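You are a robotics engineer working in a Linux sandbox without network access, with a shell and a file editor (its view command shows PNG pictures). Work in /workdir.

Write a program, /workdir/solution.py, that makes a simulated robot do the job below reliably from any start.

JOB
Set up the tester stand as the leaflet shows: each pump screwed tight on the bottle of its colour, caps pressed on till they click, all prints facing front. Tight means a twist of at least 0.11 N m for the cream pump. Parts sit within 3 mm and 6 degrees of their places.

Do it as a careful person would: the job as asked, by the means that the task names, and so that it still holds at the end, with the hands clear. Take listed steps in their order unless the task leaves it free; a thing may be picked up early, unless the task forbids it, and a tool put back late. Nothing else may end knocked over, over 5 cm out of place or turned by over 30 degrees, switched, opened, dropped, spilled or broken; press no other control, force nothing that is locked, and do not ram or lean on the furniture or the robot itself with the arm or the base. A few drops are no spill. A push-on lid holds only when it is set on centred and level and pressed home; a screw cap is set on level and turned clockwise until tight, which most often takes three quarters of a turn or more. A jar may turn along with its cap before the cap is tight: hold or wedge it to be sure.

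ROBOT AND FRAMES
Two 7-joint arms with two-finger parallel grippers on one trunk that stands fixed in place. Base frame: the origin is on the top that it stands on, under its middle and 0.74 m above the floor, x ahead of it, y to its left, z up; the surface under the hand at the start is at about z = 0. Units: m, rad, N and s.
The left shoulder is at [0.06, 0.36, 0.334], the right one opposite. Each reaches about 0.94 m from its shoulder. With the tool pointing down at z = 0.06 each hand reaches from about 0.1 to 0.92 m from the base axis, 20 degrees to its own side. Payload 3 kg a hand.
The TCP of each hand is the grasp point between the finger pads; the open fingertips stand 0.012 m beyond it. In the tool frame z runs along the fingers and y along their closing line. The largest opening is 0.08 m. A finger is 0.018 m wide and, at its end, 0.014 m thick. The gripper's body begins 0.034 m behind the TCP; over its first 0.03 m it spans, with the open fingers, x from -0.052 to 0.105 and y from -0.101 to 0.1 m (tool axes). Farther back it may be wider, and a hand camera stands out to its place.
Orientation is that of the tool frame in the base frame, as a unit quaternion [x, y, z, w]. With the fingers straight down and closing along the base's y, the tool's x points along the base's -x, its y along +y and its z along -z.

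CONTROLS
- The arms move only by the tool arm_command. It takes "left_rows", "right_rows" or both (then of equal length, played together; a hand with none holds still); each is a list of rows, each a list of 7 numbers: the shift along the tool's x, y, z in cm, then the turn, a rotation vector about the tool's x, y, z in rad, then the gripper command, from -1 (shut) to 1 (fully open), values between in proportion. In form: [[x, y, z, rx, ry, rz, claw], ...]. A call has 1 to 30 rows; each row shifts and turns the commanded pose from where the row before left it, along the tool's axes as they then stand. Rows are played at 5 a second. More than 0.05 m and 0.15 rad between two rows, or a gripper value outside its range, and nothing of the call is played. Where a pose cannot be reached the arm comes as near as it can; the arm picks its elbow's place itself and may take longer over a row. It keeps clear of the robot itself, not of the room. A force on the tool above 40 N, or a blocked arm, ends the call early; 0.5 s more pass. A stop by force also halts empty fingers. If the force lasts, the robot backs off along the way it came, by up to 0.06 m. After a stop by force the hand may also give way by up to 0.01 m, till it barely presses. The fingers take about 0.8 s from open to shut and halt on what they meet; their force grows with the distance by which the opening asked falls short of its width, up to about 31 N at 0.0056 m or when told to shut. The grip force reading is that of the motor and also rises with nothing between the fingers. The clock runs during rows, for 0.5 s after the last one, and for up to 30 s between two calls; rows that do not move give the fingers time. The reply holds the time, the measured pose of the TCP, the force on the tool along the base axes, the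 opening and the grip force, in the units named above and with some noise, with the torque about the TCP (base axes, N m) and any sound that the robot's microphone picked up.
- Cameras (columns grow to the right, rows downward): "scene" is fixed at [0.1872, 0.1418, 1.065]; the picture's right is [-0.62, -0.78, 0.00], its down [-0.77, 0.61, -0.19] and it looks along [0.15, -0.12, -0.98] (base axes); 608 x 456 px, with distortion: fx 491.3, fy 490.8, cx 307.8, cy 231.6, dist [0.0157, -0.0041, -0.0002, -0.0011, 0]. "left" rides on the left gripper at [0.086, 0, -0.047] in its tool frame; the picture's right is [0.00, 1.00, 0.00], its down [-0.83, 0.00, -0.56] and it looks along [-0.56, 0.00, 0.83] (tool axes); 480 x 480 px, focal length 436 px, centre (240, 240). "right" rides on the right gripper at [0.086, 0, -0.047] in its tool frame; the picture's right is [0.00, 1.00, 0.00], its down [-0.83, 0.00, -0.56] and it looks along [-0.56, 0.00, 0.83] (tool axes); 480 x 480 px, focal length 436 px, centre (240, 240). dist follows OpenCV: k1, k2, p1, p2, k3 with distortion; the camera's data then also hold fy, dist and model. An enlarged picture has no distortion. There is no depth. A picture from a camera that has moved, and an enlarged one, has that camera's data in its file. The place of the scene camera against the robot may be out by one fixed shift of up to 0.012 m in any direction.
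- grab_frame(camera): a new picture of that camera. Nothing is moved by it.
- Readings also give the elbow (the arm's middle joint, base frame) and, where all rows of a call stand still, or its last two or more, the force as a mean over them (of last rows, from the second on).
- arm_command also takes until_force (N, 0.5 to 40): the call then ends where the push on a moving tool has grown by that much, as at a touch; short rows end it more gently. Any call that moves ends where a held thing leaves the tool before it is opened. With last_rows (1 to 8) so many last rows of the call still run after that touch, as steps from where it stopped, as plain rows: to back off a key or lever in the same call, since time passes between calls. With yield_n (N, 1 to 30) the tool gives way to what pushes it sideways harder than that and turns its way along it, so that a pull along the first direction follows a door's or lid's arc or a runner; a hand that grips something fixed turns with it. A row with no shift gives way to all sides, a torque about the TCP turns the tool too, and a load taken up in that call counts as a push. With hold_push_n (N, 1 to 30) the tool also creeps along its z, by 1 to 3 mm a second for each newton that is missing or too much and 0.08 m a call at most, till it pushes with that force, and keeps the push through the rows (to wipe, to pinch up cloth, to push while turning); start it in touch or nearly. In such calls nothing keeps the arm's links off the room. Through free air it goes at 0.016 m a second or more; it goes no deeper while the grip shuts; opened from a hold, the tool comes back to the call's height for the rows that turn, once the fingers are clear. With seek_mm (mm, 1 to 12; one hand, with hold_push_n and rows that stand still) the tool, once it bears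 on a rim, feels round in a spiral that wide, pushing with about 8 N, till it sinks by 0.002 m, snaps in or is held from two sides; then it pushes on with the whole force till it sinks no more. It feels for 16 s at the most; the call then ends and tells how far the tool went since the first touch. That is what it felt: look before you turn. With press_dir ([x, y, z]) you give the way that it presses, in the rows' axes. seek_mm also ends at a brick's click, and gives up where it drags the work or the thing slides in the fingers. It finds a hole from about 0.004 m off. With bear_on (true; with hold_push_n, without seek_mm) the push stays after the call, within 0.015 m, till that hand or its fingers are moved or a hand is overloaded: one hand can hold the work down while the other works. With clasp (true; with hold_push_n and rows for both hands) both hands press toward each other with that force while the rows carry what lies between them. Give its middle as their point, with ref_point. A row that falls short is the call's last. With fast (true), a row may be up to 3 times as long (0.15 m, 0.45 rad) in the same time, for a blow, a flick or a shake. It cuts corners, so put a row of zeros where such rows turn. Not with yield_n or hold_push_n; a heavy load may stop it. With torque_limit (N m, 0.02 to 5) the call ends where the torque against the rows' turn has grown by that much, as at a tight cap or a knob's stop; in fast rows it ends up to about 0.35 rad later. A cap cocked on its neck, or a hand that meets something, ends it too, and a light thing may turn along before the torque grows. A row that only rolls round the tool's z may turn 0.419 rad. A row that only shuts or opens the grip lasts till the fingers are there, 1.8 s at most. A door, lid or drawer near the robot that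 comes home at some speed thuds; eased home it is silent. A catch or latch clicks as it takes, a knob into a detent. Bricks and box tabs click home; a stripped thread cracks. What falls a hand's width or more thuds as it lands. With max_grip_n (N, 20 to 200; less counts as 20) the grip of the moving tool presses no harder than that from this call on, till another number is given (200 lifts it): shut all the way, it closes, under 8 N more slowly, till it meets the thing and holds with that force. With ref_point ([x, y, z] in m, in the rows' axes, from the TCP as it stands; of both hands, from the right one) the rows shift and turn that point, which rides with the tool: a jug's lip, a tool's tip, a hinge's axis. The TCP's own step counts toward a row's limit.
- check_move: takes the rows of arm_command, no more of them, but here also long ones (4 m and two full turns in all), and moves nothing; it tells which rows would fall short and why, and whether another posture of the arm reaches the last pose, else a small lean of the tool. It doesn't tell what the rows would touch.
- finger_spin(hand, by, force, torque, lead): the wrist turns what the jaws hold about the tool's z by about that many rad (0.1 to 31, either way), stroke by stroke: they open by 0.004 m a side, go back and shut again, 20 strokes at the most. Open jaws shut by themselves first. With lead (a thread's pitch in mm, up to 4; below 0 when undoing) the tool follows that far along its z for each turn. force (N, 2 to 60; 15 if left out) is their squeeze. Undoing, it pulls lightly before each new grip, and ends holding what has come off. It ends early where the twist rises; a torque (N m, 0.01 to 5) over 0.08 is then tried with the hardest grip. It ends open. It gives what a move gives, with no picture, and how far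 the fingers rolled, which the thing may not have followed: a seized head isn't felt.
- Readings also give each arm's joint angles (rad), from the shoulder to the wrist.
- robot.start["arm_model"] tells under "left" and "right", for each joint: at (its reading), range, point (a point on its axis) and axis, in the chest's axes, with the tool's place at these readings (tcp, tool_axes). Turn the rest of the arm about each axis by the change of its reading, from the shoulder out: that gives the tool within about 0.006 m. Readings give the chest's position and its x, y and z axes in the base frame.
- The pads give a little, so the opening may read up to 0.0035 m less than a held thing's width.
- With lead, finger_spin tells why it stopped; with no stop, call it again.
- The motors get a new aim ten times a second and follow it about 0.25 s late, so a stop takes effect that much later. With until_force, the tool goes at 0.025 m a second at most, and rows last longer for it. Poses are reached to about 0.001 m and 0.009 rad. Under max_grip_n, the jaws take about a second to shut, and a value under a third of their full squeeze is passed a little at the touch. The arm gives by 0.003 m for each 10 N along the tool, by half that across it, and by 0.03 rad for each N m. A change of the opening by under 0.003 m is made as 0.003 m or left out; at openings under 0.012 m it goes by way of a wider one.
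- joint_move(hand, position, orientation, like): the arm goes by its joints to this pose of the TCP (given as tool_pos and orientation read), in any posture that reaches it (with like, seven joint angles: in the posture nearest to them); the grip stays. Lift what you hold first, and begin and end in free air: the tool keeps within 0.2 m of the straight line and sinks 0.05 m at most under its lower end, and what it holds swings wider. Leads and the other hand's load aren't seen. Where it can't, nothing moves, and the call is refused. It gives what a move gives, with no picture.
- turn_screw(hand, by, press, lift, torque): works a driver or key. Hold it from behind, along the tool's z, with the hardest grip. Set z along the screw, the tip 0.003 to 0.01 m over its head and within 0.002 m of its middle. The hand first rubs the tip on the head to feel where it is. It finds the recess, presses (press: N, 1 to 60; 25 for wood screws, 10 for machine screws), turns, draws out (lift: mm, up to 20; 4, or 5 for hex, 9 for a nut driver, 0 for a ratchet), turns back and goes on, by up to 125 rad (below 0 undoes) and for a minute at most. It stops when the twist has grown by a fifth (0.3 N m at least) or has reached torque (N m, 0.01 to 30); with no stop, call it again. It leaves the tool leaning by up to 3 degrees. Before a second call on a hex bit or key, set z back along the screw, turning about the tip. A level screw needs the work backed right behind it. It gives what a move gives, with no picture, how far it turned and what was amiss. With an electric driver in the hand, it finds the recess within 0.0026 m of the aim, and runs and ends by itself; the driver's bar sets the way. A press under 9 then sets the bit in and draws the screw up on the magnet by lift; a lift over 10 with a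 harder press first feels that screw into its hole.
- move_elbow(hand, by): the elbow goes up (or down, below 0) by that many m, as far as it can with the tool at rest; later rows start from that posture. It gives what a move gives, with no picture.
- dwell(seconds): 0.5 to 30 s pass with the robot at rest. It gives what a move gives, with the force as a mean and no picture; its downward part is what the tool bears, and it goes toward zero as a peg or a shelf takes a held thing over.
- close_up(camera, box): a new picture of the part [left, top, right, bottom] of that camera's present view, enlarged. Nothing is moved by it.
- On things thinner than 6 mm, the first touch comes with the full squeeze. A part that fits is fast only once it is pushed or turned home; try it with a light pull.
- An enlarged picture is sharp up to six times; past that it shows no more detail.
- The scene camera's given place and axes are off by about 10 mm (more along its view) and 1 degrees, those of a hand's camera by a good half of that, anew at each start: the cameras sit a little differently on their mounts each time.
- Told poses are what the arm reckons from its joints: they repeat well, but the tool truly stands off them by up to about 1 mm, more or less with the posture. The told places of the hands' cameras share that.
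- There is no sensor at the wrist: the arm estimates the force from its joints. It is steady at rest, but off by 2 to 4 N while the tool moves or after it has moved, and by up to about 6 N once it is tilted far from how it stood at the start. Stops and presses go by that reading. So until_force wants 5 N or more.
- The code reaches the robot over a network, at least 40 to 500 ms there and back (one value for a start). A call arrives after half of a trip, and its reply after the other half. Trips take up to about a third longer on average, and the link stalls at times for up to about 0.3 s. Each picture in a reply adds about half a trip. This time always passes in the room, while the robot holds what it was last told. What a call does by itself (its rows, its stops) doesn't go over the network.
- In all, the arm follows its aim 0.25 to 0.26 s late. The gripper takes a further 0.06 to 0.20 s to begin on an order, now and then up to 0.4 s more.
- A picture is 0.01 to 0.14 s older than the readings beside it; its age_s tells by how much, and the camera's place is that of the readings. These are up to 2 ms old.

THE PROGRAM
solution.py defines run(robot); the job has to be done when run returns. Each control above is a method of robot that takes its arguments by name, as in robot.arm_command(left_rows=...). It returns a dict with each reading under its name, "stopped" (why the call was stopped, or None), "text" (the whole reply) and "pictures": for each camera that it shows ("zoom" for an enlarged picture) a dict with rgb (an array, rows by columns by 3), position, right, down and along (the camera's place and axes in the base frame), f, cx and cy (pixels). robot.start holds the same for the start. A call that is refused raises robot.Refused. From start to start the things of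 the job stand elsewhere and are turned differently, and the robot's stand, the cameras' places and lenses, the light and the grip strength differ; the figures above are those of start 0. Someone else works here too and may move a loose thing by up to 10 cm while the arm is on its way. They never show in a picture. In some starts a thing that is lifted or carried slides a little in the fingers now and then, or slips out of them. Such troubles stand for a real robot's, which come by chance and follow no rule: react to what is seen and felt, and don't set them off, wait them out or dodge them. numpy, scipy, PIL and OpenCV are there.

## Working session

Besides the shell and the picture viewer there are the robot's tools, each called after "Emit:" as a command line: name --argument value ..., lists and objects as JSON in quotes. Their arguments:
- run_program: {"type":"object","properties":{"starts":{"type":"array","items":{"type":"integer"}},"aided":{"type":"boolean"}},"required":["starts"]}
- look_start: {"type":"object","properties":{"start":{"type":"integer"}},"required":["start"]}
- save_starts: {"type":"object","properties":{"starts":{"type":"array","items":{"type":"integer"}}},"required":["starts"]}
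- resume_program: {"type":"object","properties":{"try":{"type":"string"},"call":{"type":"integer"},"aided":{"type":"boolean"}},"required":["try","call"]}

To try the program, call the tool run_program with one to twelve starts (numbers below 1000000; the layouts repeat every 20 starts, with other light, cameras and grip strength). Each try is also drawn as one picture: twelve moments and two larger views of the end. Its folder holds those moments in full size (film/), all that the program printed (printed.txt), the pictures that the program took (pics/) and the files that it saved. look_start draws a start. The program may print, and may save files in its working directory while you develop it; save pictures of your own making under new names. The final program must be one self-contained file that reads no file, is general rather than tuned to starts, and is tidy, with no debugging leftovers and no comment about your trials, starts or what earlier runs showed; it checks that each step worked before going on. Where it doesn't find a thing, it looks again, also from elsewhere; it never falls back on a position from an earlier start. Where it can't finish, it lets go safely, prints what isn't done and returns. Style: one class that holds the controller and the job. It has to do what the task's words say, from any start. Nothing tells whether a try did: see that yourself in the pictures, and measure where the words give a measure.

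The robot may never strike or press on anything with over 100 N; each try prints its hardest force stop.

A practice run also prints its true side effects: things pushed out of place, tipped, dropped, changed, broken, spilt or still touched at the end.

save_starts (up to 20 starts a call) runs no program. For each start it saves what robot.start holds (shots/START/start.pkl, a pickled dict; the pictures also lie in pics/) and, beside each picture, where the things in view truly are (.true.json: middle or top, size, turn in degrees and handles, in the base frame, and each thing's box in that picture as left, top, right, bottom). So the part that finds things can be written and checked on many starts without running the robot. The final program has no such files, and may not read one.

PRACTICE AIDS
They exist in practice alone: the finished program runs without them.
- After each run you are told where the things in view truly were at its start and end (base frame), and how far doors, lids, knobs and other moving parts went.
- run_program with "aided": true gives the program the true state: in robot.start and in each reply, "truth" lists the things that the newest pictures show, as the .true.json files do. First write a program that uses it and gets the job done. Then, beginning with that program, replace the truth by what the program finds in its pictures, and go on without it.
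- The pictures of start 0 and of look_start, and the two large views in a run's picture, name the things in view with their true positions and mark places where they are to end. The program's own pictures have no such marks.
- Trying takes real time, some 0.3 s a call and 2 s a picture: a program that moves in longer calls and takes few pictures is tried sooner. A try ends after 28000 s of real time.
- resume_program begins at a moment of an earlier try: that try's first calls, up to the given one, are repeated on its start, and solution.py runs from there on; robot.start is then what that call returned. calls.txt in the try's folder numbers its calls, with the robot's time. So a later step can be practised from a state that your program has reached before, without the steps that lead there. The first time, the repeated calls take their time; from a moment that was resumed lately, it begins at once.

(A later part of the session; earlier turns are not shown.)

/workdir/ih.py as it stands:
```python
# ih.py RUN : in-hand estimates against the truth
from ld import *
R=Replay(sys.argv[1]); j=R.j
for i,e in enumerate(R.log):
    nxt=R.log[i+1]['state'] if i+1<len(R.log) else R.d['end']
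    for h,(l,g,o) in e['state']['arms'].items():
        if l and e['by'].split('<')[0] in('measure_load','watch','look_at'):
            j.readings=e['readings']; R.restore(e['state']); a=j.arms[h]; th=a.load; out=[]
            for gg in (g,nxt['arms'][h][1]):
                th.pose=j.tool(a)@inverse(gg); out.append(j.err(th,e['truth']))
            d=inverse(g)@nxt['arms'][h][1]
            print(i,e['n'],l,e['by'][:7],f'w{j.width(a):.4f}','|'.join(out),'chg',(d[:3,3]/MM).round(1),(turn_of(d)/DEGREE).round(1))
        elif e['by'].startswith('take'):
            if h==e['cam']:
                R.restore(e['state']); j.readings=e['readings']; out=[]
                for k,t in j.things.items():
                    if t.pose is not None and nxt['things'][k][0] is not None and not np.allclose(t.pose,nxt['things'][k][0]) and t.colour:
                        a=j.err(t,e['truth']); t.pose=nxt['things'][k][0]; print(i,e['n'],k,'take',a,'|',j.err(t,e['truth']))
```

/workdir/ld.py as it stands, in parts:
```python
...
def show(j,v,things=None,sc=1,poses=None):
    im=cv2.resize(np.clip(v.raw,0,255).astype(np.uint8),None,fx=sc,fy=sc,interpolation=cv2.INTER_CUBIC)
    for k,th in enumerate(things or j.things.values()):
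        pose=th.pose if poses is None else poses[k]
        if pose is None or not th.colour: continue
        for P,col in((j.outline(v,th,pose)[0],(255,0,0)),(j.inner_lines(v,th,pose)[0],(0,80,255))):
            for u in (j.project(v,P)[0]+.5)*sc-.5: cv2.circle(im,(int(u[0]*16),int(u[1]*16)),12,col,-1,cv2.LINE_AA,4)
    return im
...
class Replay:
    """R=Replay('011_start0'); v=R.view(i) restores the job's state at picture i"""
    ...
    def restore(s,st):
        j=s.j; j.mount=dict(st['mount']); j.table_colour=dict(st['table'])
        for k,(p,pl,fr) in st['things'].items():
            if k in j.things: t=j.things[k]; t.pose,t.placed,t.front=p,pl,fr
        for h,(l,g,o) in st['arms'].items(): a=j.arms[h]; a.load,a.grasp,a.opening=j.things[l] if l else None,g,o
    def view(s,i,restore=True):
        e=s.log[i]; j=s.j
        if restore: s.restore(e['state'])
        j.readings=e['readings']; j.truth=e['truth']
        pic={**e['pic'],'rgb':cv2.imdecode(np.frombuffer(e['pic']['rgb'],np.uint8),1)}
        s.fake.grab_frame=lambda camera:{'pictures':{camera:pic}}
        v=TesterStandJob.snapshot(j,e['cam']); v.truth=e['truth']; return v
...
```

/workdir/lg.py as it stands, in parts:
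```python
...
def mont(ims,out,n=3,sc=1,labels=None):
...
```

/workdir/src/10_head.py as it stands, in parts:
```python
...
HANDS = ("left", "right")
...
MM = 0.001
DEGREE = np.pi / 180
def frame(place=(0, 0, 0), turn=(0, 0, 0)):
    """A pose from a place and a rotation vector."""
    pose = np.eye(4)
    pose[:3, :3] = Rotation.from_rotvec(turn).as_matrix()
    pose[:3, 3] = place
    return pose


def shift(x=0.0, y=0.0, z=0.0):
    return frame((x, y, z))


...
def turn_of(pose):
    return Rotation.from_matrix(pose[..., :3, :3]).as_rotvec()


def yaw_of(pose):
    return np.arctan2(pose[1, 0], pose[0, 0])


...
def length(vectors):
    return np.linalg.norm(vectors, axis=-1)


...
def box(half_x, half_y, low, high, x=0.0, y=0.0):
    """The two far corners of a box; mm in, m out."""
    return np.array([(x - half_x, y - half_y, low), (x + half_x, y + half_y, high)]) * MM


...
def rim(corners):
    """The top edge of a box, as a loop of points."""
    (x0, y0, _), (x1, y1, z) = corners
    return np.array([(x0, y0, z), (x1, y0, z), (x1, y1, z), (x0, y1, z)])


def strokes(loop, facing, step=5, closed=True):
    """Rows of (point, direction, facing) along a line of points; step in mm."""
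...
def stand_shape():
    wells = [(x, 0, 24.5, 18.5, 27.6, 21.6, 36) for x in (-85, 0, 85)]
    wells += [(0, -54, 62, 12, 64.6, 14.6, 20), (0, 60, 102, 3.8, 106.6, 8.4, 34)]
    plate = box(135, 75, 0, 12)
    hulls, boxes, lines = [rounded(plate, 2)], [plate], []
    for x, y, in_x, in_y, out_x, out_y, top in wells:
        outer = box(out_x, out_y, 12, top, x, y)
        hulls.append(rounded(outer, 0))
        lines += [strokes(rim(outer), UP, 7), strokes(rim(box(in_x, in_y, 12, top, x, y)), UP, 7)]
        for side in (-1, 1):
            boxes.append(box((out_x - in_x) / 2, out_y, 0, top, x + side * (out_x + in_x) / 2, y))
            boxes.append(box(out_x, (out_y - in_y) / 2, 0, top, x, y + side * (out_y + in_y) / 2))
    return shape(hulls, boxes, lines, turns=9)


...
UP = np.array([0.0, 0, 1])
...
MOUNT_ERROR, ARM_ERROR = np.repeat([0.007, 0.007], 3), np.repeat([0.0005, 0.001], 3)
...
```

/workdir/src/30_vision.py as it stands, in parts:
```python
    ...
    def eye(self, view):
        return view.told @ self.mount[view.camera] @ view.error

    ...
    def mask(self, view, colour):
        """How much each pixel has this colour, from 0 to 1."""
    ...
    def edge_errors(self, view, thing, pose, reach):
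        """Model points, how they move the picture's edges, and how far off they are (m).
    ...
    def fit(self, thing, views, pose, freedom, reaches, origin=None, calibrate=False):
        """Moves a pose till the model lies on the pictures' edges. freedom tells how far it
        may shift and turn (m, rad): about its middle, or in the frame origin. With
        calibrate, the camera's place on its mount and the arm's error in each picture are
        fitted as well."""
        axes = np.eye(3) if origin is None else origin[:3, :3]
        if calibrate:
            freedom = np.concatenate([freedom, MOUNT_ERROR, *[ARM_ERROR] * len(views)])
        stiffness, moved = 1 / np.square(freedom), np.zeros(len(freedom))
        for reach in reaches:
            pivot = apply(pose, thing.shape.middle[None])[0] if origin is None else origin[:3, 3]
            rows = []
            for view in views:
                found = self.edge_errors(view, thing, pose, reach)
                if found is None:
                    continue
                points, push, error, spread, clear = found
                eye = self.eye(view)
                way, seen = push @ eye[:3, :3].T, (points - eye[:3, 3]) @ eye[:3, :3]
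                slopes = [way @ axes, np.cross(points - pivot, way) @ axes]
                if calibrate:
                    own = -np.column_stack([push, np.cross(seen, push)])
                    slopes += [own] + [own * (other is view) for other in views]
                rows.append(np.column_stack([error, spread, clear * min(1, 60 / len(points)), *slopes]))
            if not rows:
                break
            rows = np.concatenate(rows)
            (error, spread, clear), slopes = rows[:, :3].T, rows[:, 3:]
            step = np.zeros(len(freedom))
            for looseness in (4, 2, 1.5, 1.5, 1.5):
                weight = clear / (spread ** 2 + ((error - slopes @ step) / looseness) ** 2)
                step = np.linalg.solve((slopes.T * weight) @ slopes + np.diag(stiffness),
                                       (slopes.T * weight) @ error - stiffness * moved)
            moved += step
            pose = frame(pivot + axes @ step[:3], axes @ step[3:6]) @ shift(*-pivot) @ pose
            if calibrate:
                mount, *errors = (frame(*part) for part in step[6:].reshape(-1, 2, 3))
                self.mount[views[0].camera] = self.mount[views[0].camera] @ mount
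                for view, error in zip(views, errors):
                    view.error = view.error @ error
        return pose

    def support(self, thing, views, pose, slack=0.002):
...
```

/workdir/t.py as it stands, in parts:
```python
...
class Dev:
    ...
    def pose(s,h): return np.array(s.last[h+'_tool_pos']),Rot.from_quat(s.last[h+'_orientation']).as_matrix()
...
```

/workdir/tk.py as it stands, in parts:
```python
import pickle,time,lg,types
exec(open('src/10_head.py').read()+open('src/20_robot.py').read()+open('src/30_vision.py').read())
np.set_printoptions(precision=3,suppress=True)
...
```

View /workdir/runs/015_start2/film.png

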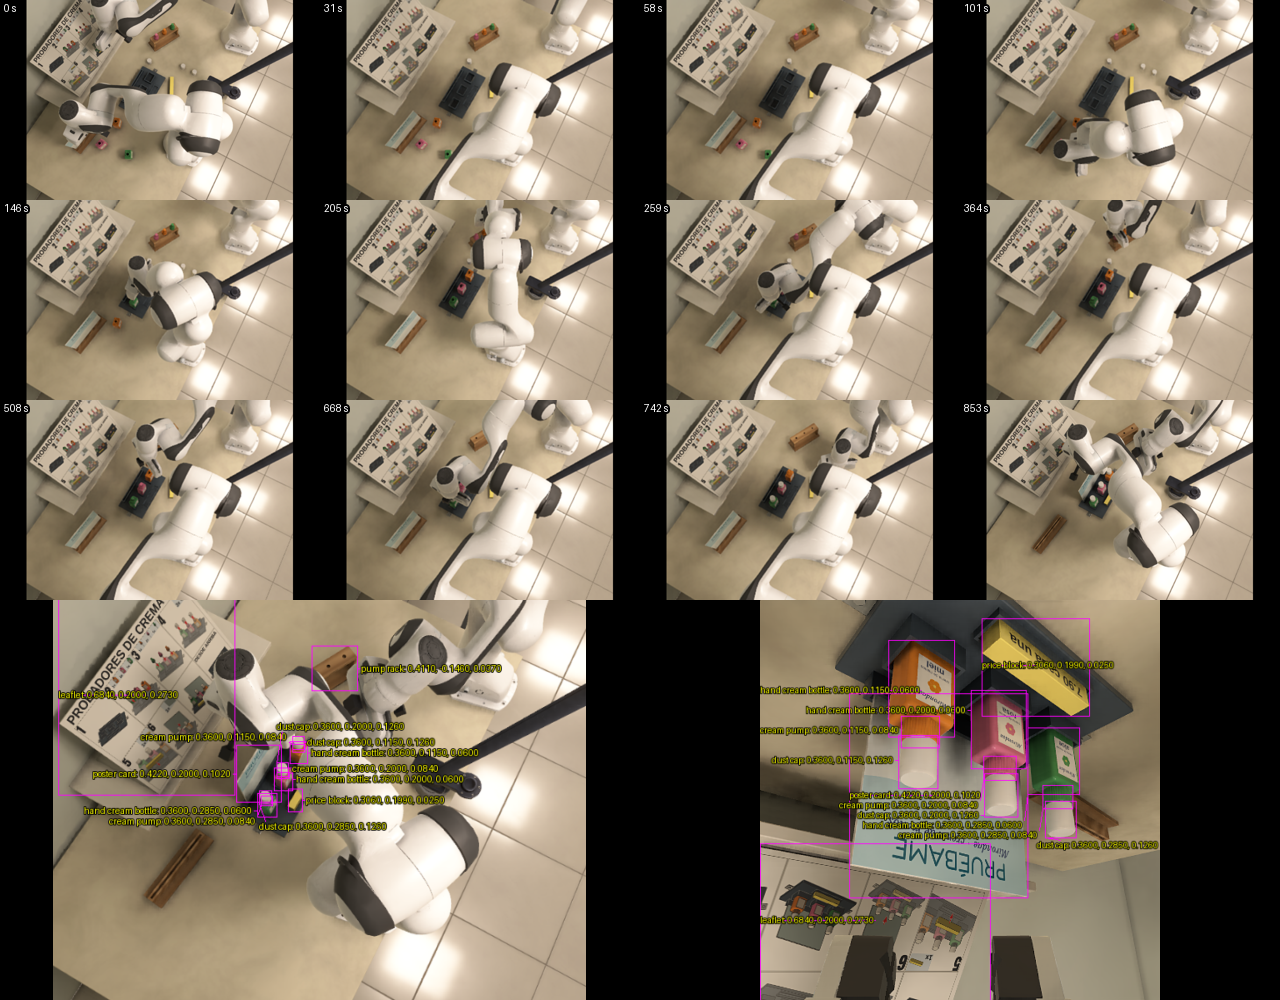

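```bash
cd /workdir && for s in 0 3 5 2; do echo == $s; python ih.py 015_start$s | grep -v take | cut -d'|' -f1; done
```

```text
== 0
22 63 green bottle measure w0.0310 err [-0.2 -0.2 -0.2] yaw 0.3 tilt 0.3/0
23 66 green bottle watch<s w0.0310 err [0.  0.2 0.4] yaw 0.2 tilt 0.2/1
24 68 green bottle watch<s w0.0310 err [ 0.1  0.5 -0.4] yaw 0.2 tilt 0.1/0
== 3
23 71 green bottle measure w0.0429 err [-0.6  0.5 -0.4] yaw 0.1 tilt 0.3/0
24 74 green bottle watch<s w0.0429 err [-0.3  0.8  0.2] yaw 0.2 tilt 0.1/0
25 76 green bottle watch<s w0.0429 err [-1.   0.6  0. ] yaw 0.3 tilt 0.2/0
31 98 pink bottle measure w0.0429 err [-0.5  0.5 -0.7] yaw -0.3 tilt 0.2/0
32 101 pink bottle watch<s w0.0429 err [ 0.4  1.  -0.8] yaw 0.2 tilt 0.4/0
33 103 pink bottle watch<s w0.0429 err [ 0.4  0.8 -0.3] yaw 0.1 tilt 0.3/0
== 5
22 56 green bottle measure w0.0425 err [0.4 0.6 0. ] yaw 0.4 tilt 0.3/0
23 59 green bottle watch<s w0.0425 err [-0.6  0.1 -0. ] yaw -0.2 tilt 0.1/0
24 61 green bottle watch<s w0.0425 err [-0.1 -0.1 -0. ] yaw -0.2 tilt 0.0/0
30 85 pink bottle measure w0.0310 err [ 0.7 -0.6  0. ] yaw -0.2 tilt 0.3/0
31 88 pink bottle watch<s w0.0310 err [ 0.3  0.2 -0.3] yaw 0.2 tilt 0.2/0
32 90 pink bottle watch<s w0.0310 err [-0.  -0.6 -0.1] yaw -0.5 tilt 0.4/0
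37 111 orange bottle measure w0.0310 err [-0.3  0.2  0.3] yaw 0.1 tilt 0.2/0
38 114 orange bottle watch<s w0.0310 err [-0.1  0.5 -0.2] yaw -0.1 tilt 0.2/0
39 116 orange bottle watch<s w0.0310 err [0.  0.3 0.3] yaw -0.0 tilt 0.4/0
44 134 green pump measure w0.0271 err [-0.7  0.1 -0.1] tilt 0.5/0
45 137 green pump watch<s w0.0271 err [-0.4  0.3 -0.2] tilt 0.5/1
46 139 green pump watch<s w0.0271 err [-0.6  0.3  0.2] tilt 0.1/0
47 141 green pump watch<s w0.0271 err [-0.6  0.  -0.4] tilt 0.5/1
55 201 pink pump measure w0.0271 err [ 0.5  0.3 -0.1] tilt 0.2/0
56 204 pink pump watch<s w0.0271 err [-0.6  1.  -0.1] tilt 0.1/0
57 206 pink pump watch<s w0.0271 err [-0.6  0.6 -0.6] tilt 0.1/0
58 208 pink pump watch<s w0.0271 err [-0.3  0.7 -0.2] tilt 0.4/0
66 265 orange pump measure w0.0269 err [0.4 1.1 0.4] tilt 0.2/0
67 268 orange pump watch<s w0.0269 err [-0.   0.3  0.2] tilt 0.2/0
68 270 orange pump watch<s w0.0269 err [-0.4  0.7 -0.3] tilt 0.2/0
69 272 orange pump watch<s w0.0269 err [0.4 0.8 0.1] tilt 0.5/1
== 2
23 64 green bottle measure w0.0427 err [-0.4 -0.4  0. ] yaw 0.2 tilt 0.1/0
24 67 green bottle watch<s w0.0427 err [-0.   0.3  0. ] yaw -0.2 tilt 0.1/0
25 69 green bottle watch<s w0.0427 err [-0.6  0.2 -0.1] yaw -0.2 tilt 0.1/0
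31 91 pink bottle measure w0.0427 err [ 0.   0.3 -0.4] yaw 0.1 tilt 0.1/0
32 94 pink bottle watch<s w0.0427 err [-0.4  0.2 -0.8] yaw 0.1 tilt 0.2/0
33 96 pink bottle watch<s w0.0427 err [-0.3  0.5 -0.7] yaw -0.5 tilt 0.4/0
38 115 orange bottle measure w0.0427 err [-1.1 -0.6  0.6] yaw 0.4 tilt 0.0/0
39 118 orange bottle watch<s w0.0427 err [-1.1 -0.1  0.1] yaw -0.3 tilt 0.1/0
40 120 orange bottle watch<s w0.0427 err [-0.3  0.4 -0.4] yaw 0.1 tilt 0.3/0
45 145 green pump measure w0.0273 err [ 0.4 -0.3  0. ] tilt 0.1/0
46 148 green pump watch<s w0.0273 err [ 0.6 -0.6  0. ] tilt 0.2/0
47 150 green pump watch<s w0.0273 err [ 0.7 -0.3  0.1] tilt 0.2/0
48 152 green pump watch<s w0.0273 err [ 0.5  0.2 -0.4] tilt 0.5/0
56 223 pink pump measure w0.0273 err [ 0.4 -0.6  0.4] tilt 0.3/0
57 226 pink pump watch<s w0.0273 err [ 0.3 -0.3  0.2] tilt 0.1/0
58 228 pink pump watch<s w0.0273 err [ 0.  -0.2  0.1] tilt 0.1/0
59 230 pink pump watch<s w0.0273 err [-0.  -0.2  0.1] tilt 0.3/0
67 283 orange pump measure w0.0273 err [1.  0.3 0.5] tilt 0.5/0
68 286 orange pump watch<s w0.0273 err [ 0.2 -0.2 -0.1] tilt 0.4/0
69 288 orange pump watch<s w0.0273 err [ 0.6  0.  -0.1] tilt 0.1/1
70 290 orange pump watch<s w0.0273 err [0.4 0.7 0.1] tilt 0.1/1
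78 354 cap 1 measure w0.0262 err [-0.3 -0.4 -0. ] tilt 0.0/0
79 357 cap 1 watch<s w0.0262 err [ 0.4 -0.3  0.4] tilt 0.4/0
80 359 cap 1 watch<s w0.0262 err [ 0.3 -0.4 -0.2] tilt 0.3/0
81 361 cap 1 watch<s w0.0262 err [-0.3 -0.4  0.6] tilt 0.4/0
86 395 cap 2 measure w0.0268 err [ 0.1 -0.2 -0.4] tilt 0.3/0
87 398 cap 2 watch<s w0.0268 err [-0.1 -0.6  0.4] tilt 0.2/0
88 400 cap 2 watch<s w0.0268 err [ 0.9 -0.6  0.8] tilt 0.2/0
89 402 cap 2 watch<s w0.0268 err [ 1.  -0.2 -0.1] tilt 0.3/0
94 435 cap 3 measure w0.0268 err [ 1.  -0.2  0.2] tilt 0.0/0
95 438 cap 3 watch<s w0.0268 err [ 0.6 -0.1  0.3] tilt 0.3/0
96 440 cap 3 watch<s w0.0268 err [ 1.  -1.   0.4] tilt 0.4/0
97 442 cap 3 watch<s w0.0268 err [ 0.4 -0.6 -0.1] tilt 0.4/0
102 474 block measure w0.0191 err [ 0.7  0.7 -0.1] yaw 0.9 tilt 0.2/0
103 478 block watch<s w0.0191 err [0.1 0.9 0.3] yaw 0.1 tilt 20.1/20
104 480 block watch<s w0.0191 err [-0.4  0.6 -0.4] yaw 0.8 tilt 19.6/19
110 503 card measure w0.0040 err [-0.4 -0.5  0.2] yaw -0.3 tilt 0.2/0
111 508 card look_at w0.0040 err [ 0.4 -0.6  0.4] yaw -0.1 tilt 0.2/0
112 510 card watch<s w0.0040 err [ 0.2 -0.4  0.5] yaw -0.1 tilt 0.3/0
```

```bash
cd /workdir && cat > t9.py <<'EOF'
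from ld import *
ims=[]
for run,idx,true in (('015_start3',(24,25,32,33),(.36,.2)),('015_start0',(23,24),(.36,.1))):
    R=Replay(run); j=R.j
    for k in (7,13,14): print(run,k,R.log[k]['state']['things']['stand'][0][:2,3])
    for i in idx:
        v=R.view(i); j.mask(v,'slate')
        for fr,re in (((.0015,.0015,1e-6,1e-6,1e-6,.005),(-.002,-.0015,0,0)),((.003,.003,1e-6,1e-6,1e-6,.005),(-.004,-.003,-.002,-.0015,0,0))):
            p=j.fit(j.stand,[v],j.stand.pose,fr,re); print(run,i,((p[:2,3]-true)/MM).round(1),end=' ')
        print()
        if i in (32,33,24): ims.append(show(j,v,sc=1.7))
lg.mont(ims,'pics/a.png',2,1)
EOF
python t9.py
```

```text
015_start3 7 [0.3599 0.1998]
015_start3 13 [0.3614 0.1986]
015_start3 14 [0.3614 0.1986]
015_start3 24 [0.1 0.1] 015_start3 24 [0.1 0.1] 
015_start3 25 [-0.3  0.2] 015_start3 25 [-0.3  0.2] 
015_start3 32 [3.  0.1] 015_start3 32 [ 2.  -0.2] 
015_start3 33 [ 0.3 -2.6] 015_start3 33 [0.3 0.5] 
015_start0 7 [0.3598 0.0998]
015_start0 13 [0.3595 0.0991]
015_start0 14 [0.3595 0.0991]
015_start0 23 [ 0.3 -1.2] 015_start0 23 [ 0.3 -1.2] 
015_start0 24 [ 0.  -1.8] 015_start0 24 [ 0.  -1.8] 
```

View /workdir/pics/a.png

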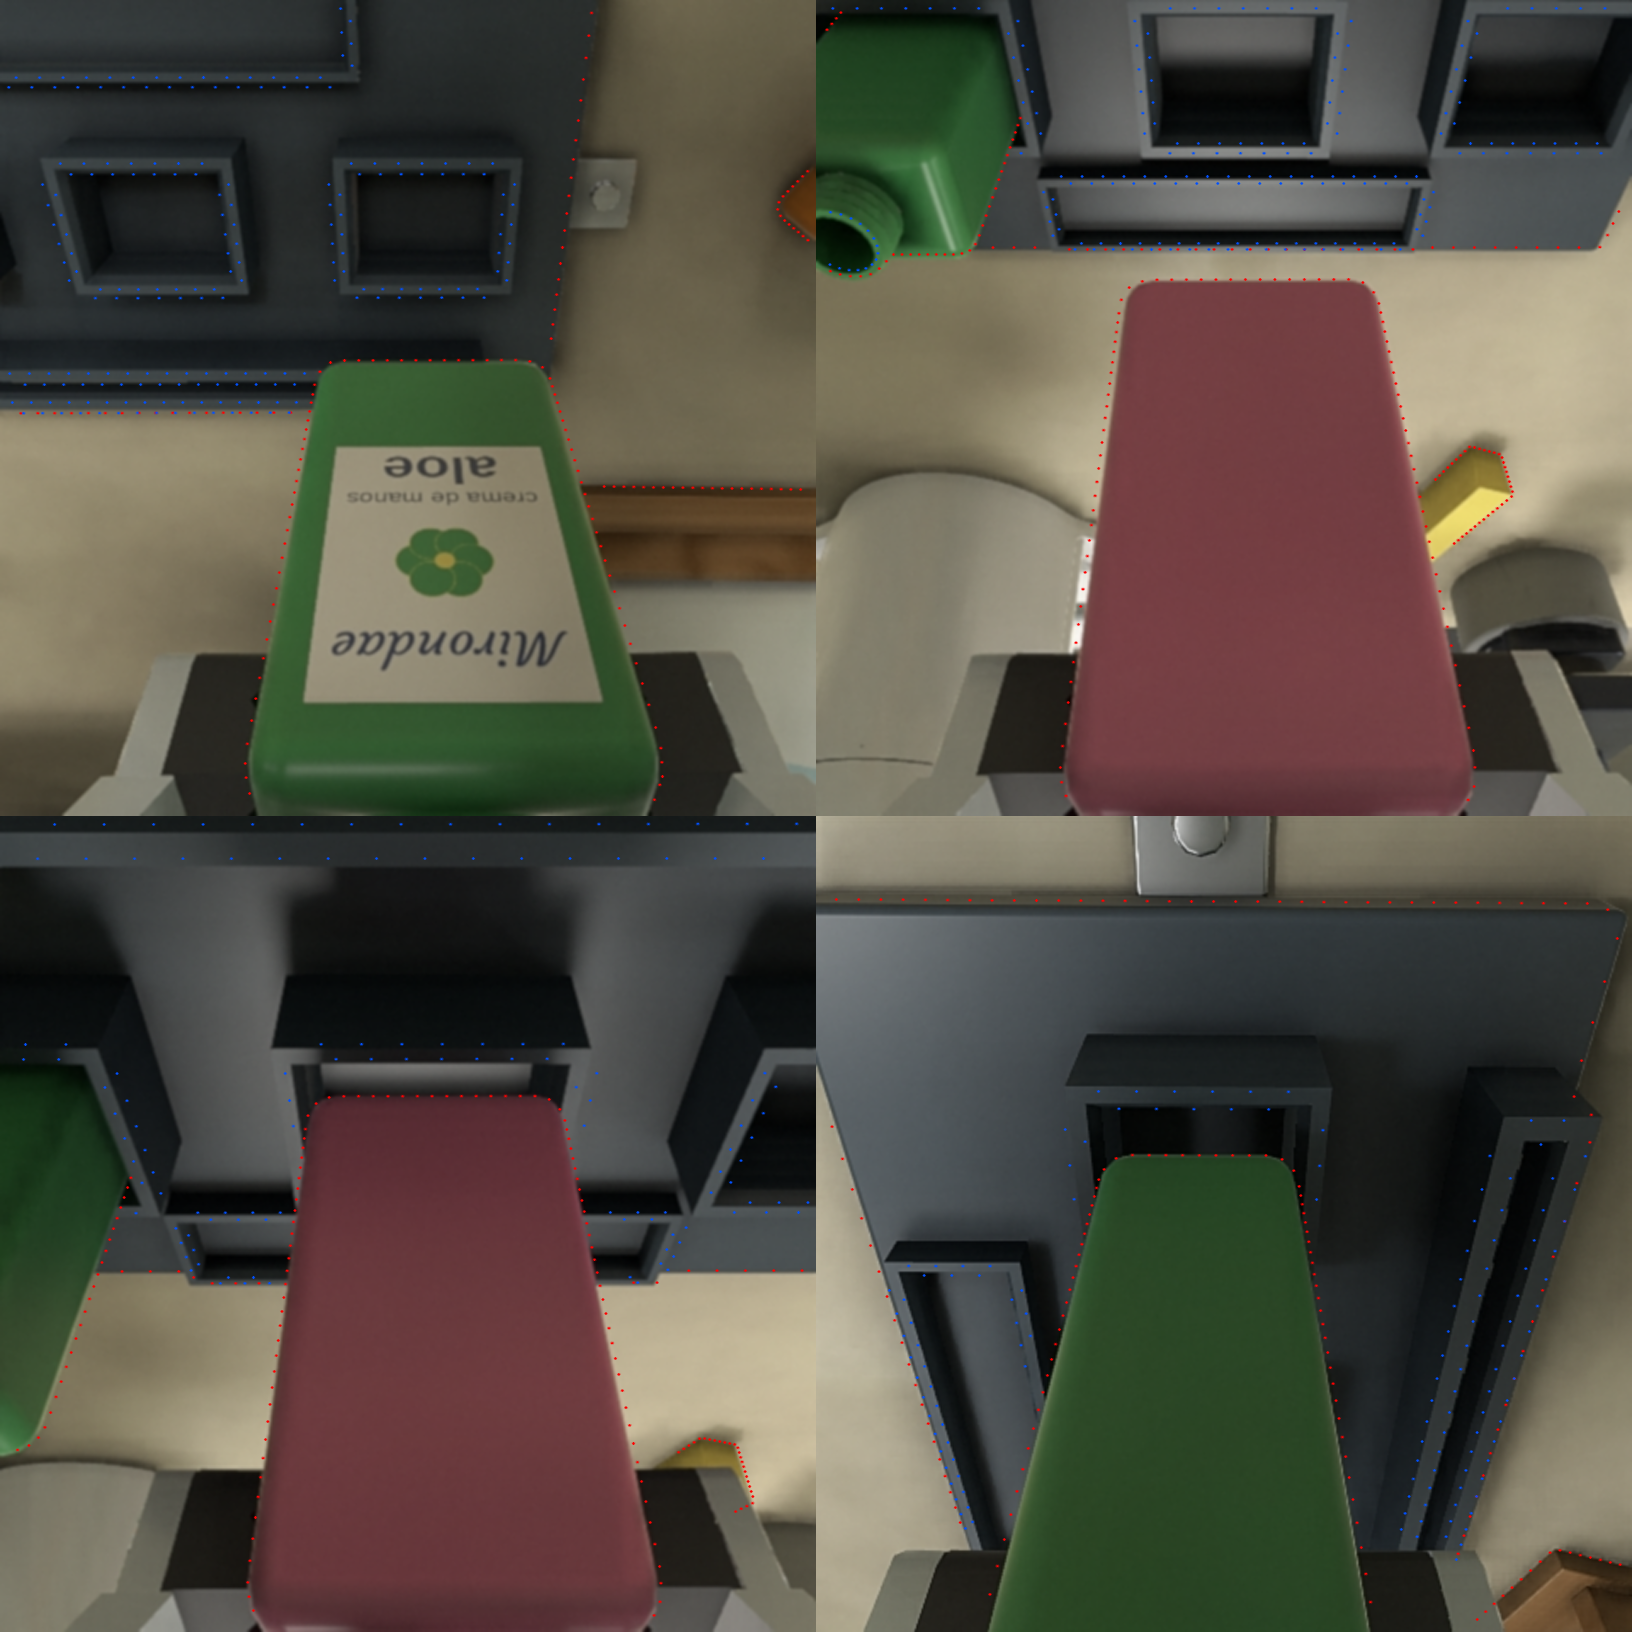

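```bash
cd /workdir && python - <<'EOF'
p='src/30_vision.py'; s=open(p).read()
s=s.replace('''        calibrate, the camera's place on its mount and the arm's error in each picture are
        fitted as well."""''','''        calibrate, the hand cameras' places on their mounts and the arm's error in each
        picture are fitted as well."""''')
s=s.replace("[freedom, MOUNT_ERROR, *[ARM_ERROR] * len(views)]","[freedom, MOUNT_ERROR, MOUNT_ERROR, *[ARM_ERROR] * len(views)]")
s=s.replace("slopes += [own] + [own * (other is view) for other in views]","""slopes += [own * (hand == view.camera) for hand in HANDS]
                    slopes += [own * (other is view) for other in views]""")
s=s.replace('''                mount, *errors = (frame(*part) for part in step[6:].reshape(-1, 2, 3))
                self.mount[views[0].camera] = self.mount[views[0].camera] @ mount
                for view, error in zip(views, errors):
                    view.error = view.error @ error
        return pose
''','''                changes = [frame(*part) for part in step[6:].reshape(-1, 2, 3)]
                for hand, change in zip(HANDS, changes):
                    self.mount[hand] = self.mount[hand] @ change
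                for view, change in zip(views, changes[2:]):
                    view.error = view.error @ change
        return pose

    def snugness(self, thing, views, pose):
        """The share of a model's edges that lie right on edges in the pictures."""
        found = filter(None, (self.edge_errors(view, thing, pose, 0) for view in views))
        scores = [clear * np.exp(-(error / spread) ** 2 / 4) for _, _, error, spread, clear in found]
        return sum(map(sum, scores)) / (sum(map(len, scores)) + 5)

    def refit(self, thing, views, freedom=(0.002, 0.002, 1e-6, 1e-6, 1e-6, 0.004)):
        """The pose, within a few millimetres of the known one, that fits some pictures best."""
        fits = [self.fit(thing, views, shift(x, y) @ thing.pose, freedom, (-0.0015, -0.001, 0, 0))
                for x, y in product((0, -0.002, 0.002), repeat=2)]
        return max(fits, key=lambda pose: self.snugness(thing, views, pose)
                   * np.exp(-(length(pose[:3, 3] - thing.pose[:3, 3]) / 0.007) ** 2))
''')
open(p,'w').write(s)
p='src/10_head.py'; s=open(p).read()
s=s.replace("strokes(rim(outer), UP, 7), strokes(rim(box(in_x, in_y, 12, top, x, y)), UP, 7)","strokes(rim(outer), UP), strokes(rim(box(in_x, in_y, 12, top, x, y)), UP)")
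open(p,'w').write(s)
EOF
cat > t10.py <<'EOF'
# calibration quality: separate and joint, and seat fits at the hovers
from ld import *
STAND={0:(.36,.1),2:(.36,.2),3:(.36,.2),5:(.36,-.1),1:(.36,-.1)}
for run in sys.argv[1:]:
    R=Replay(run); j=R.j; true=np.array(STAND[int(run.split('start')[1])%20])
    cal=[i for i,e in enumerate(R.log) if 'calibrate' in e['by']]
    R.restore(R.log[cal[-1]+1]['state']); views=[R.view(i,False) for i in cal]
    pr=lambda t,p:print(run,t,((p[:2,3]-true)/MM).round(1),round(yaw_of(p)/DEGREE,2),[((j.mount[c][:3,3]/MM).round(1).tolist(),(turn_of(j.mount[c])/DEGREE).round(2).tolist()) for c in HANDS])
    for nm,vs in(('left',[v for v in views if v.camera=='left']),('right',[v for v in views if v.camera=='right']),('joint',views)):
        for v in views: v.error=np.eye(4)
        p=j.fit(j.stand,vs,j.stand.pose,(.03,.03,1e-6,1e-6,1e-6,.1),(-.002,-.002,0,0,0,0),calibrate=True); pr(nm+str(len(vs)),p)
    print('   view errs',np.array([np.append(v.error[:3,3]/MM,turn_of(v.error)/MM) for v in views]).std(0).round(2))
    j.stand.pose=p; m=dict(j.mount); out=[]
    for i,e in enumerate(R.log):
        if e['by'].startswith('watch') and any(l and l.split()[-1] in('bottle','block','card') for l,g,o in e['state']['arms'].values()):
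            v=R.view(i); j.mount=dict(m); j.stand.pose=p; q=j.refit(j.stand,[v]); out.append(f"{i}{e['cam'][0]}{((q[:2,3]-true)/MM).round(1)}{j.snugness(j.stand,[v],q):.2f}")
    print('   ',' '.join(out))
EOF
time python t10.py 014_start0 015_start0 015_start2 015_start3 015_start5
```

```text
014_start0 left6 [-0.2 -0.2] -89.99 [([3.5, -2.0, 13.9], [0.05, 0.49, -0.08]), ([-0.9, -5.6, 1.1], [-0.26, 0.28, -0.27])]
014_start0 right6 [-0.3 -1. ] -89.81 [([3.5, -2.0, 13.9], [0.05, 0.49, -0.08]), ([-0.9, -5.4, 1.2], [-0.23, 0.28, -0.3])]
014_start0 joint12 [-0.3 -0.6] -89.89 [([3.2, -2.0, 13.9], [0.04, 0.53, -0.17]), ([-0.6, -5.2, 1.3], [-0.23, 0.27, -0.24])]
   view errs [0.29 0.19 0.19 0.25 0.4  0.27]
    23l[-0.  -1.3]0.84 24l[-0.2 -0.1]0.76 31l[-0.  -0.5]0.94 32l[ 0.1 -0.6]0.91 39l[-0.3 -0.3]0.92 40l[-0.3 -0.4]0.95 41l[-0.5 -0.2]0.93
015_start0 left6 [-0.2 -0.3] -89.98 [([3.7, -1.9, 13.9], [0.07, 0.48, -0.1]), ([-1.0, -5.7, 1.0], [-0.27, 0.3, -0.28])]
015_start0 right6 [-0.4 -0.9] -89.77 [([3.7, -1.9, 13.9], [0.07, 0.48, -0.1]), ([-1.1, -5.4, 1.2], [-0.23, 0.31, -0.33])]
015_start0 joint12 [-0.3 -0.6] -89.86 [([3.3, -1.8, 13.9], [0.06, 0.52, -0.22]), ([-0.8, -5.2, 1.2], [-0.23, 0.29, -0.25])]
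   view errs [0.28 0.22 0.19 0.28 0.4  0.19]
    23l[ 0.1 -1.3]0.85 24l[-0.1 -0.1]0.87
015_start2 left6 [-0.3 -0.5] -90.0 [([-3.9, -0.7, -1.0], [0.02, -0.04, 0.18]), ([3.7, -3.3, -1.8], [-0.12, 0.16, -0.18])]
015_start2 right6 [ 0.5 -0. ] -90.01 [([-3.9, -0.7, -1.0], [0.02, -0.04, 0.18]), ([3.7, -3.1, -1.6], [-0.08, 0.16, -0.19])]
015_start2 joint12 [ 0.1 -0.2] -90.02 [([-3.7, -0.6, -1.0], [0.02, -0.04, 0.21]), ([3.8, -3.2, -1.7], [-0.07, 0.16, -0.18])]
   view errs [0.18 0.18 0.12 0.38 0.27 0.29]
    24l[-0.4 -0.3]0.89 25l[-0.3 -0.4]0.78 32l[-0.1 -0.3]0.93 33l[-0.2  0.1]0.92 39l[-0.4 -0.3]0.93 40l[-0.3 -0.1]0.93 103r[0.5 0.5]0.88 104r[0.4 0.5]0.84 112r[0.1 0.6]0.88
015_start3 left6 [-0.1 -0.2] -89.88 [([-4.2, 1.1, -2.8], [-0.14, 0.13, 0.2]), ([-1.4, 2.5, -0.2], [-0.15, 0.32, 0.82])]
015_start3 right6 [ 1.4 -1.4] -89.94 [([-4.2, 1.1, -2.8], [-0.14, 0.13, 0.2]), ([-1.3, 2.7, -0.1], [-0.12, 0.3, 0.95])]
015_start3 joint12 [ 0.7 -0.8] -89.85 [([-4.4, 1.5, -2.6], [-0.15, 0.15, 0.16]), ([-0.9, 2.8, -0.0], [-0.1, 0.33, 0.87])]
   view errs [0.33 0.44 0.23 0.75 0.53 0.53]
    24l[0.6 0.1]0.91 25l[0.2 0.1]0.85 32l[-0.5  0.2]0.89 33l[-0.2  0.7]0.87
015_start5 left6 [-0.3  1.2] -90.41 [([-0.5, -2.0, -10.0], [-0.22, -0.34, 0.32]), ([-1.5, 0.0, -1.1], [-0.26, -0.43, -0.05])]
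015_start5 right6 [0.4 0.6] -90.0 [([-0.5, -2.0, -10.0], [-0.22, -0.34, 0.32]), ([-1.4, 0.1, -1.0], [-0.24, -0.45, -0.05])]
015_start5 joint12 [0.1 0.8] -90.21 [([-0.9, -1.6, -9.9], [-0.22, -0.26, 0.14]), ([-0.9, 0.0, -1.0], [-0.24, -0.5, 0.14])]
   view errs [0.29 0.38 0.25 0.49 0.39 0.27]
    23r[-0.3  0.2]0.91 24r[-0.1 -0.1]0.87 31r[-0.4  0.5]0.93 32r[-0.2  0.5]0.88 38r[0.1 0.5]0.91 39r[-0.1  0.2]0.88
real	0m13.337s
user	0m17.651s
sys	0m0.132s
```

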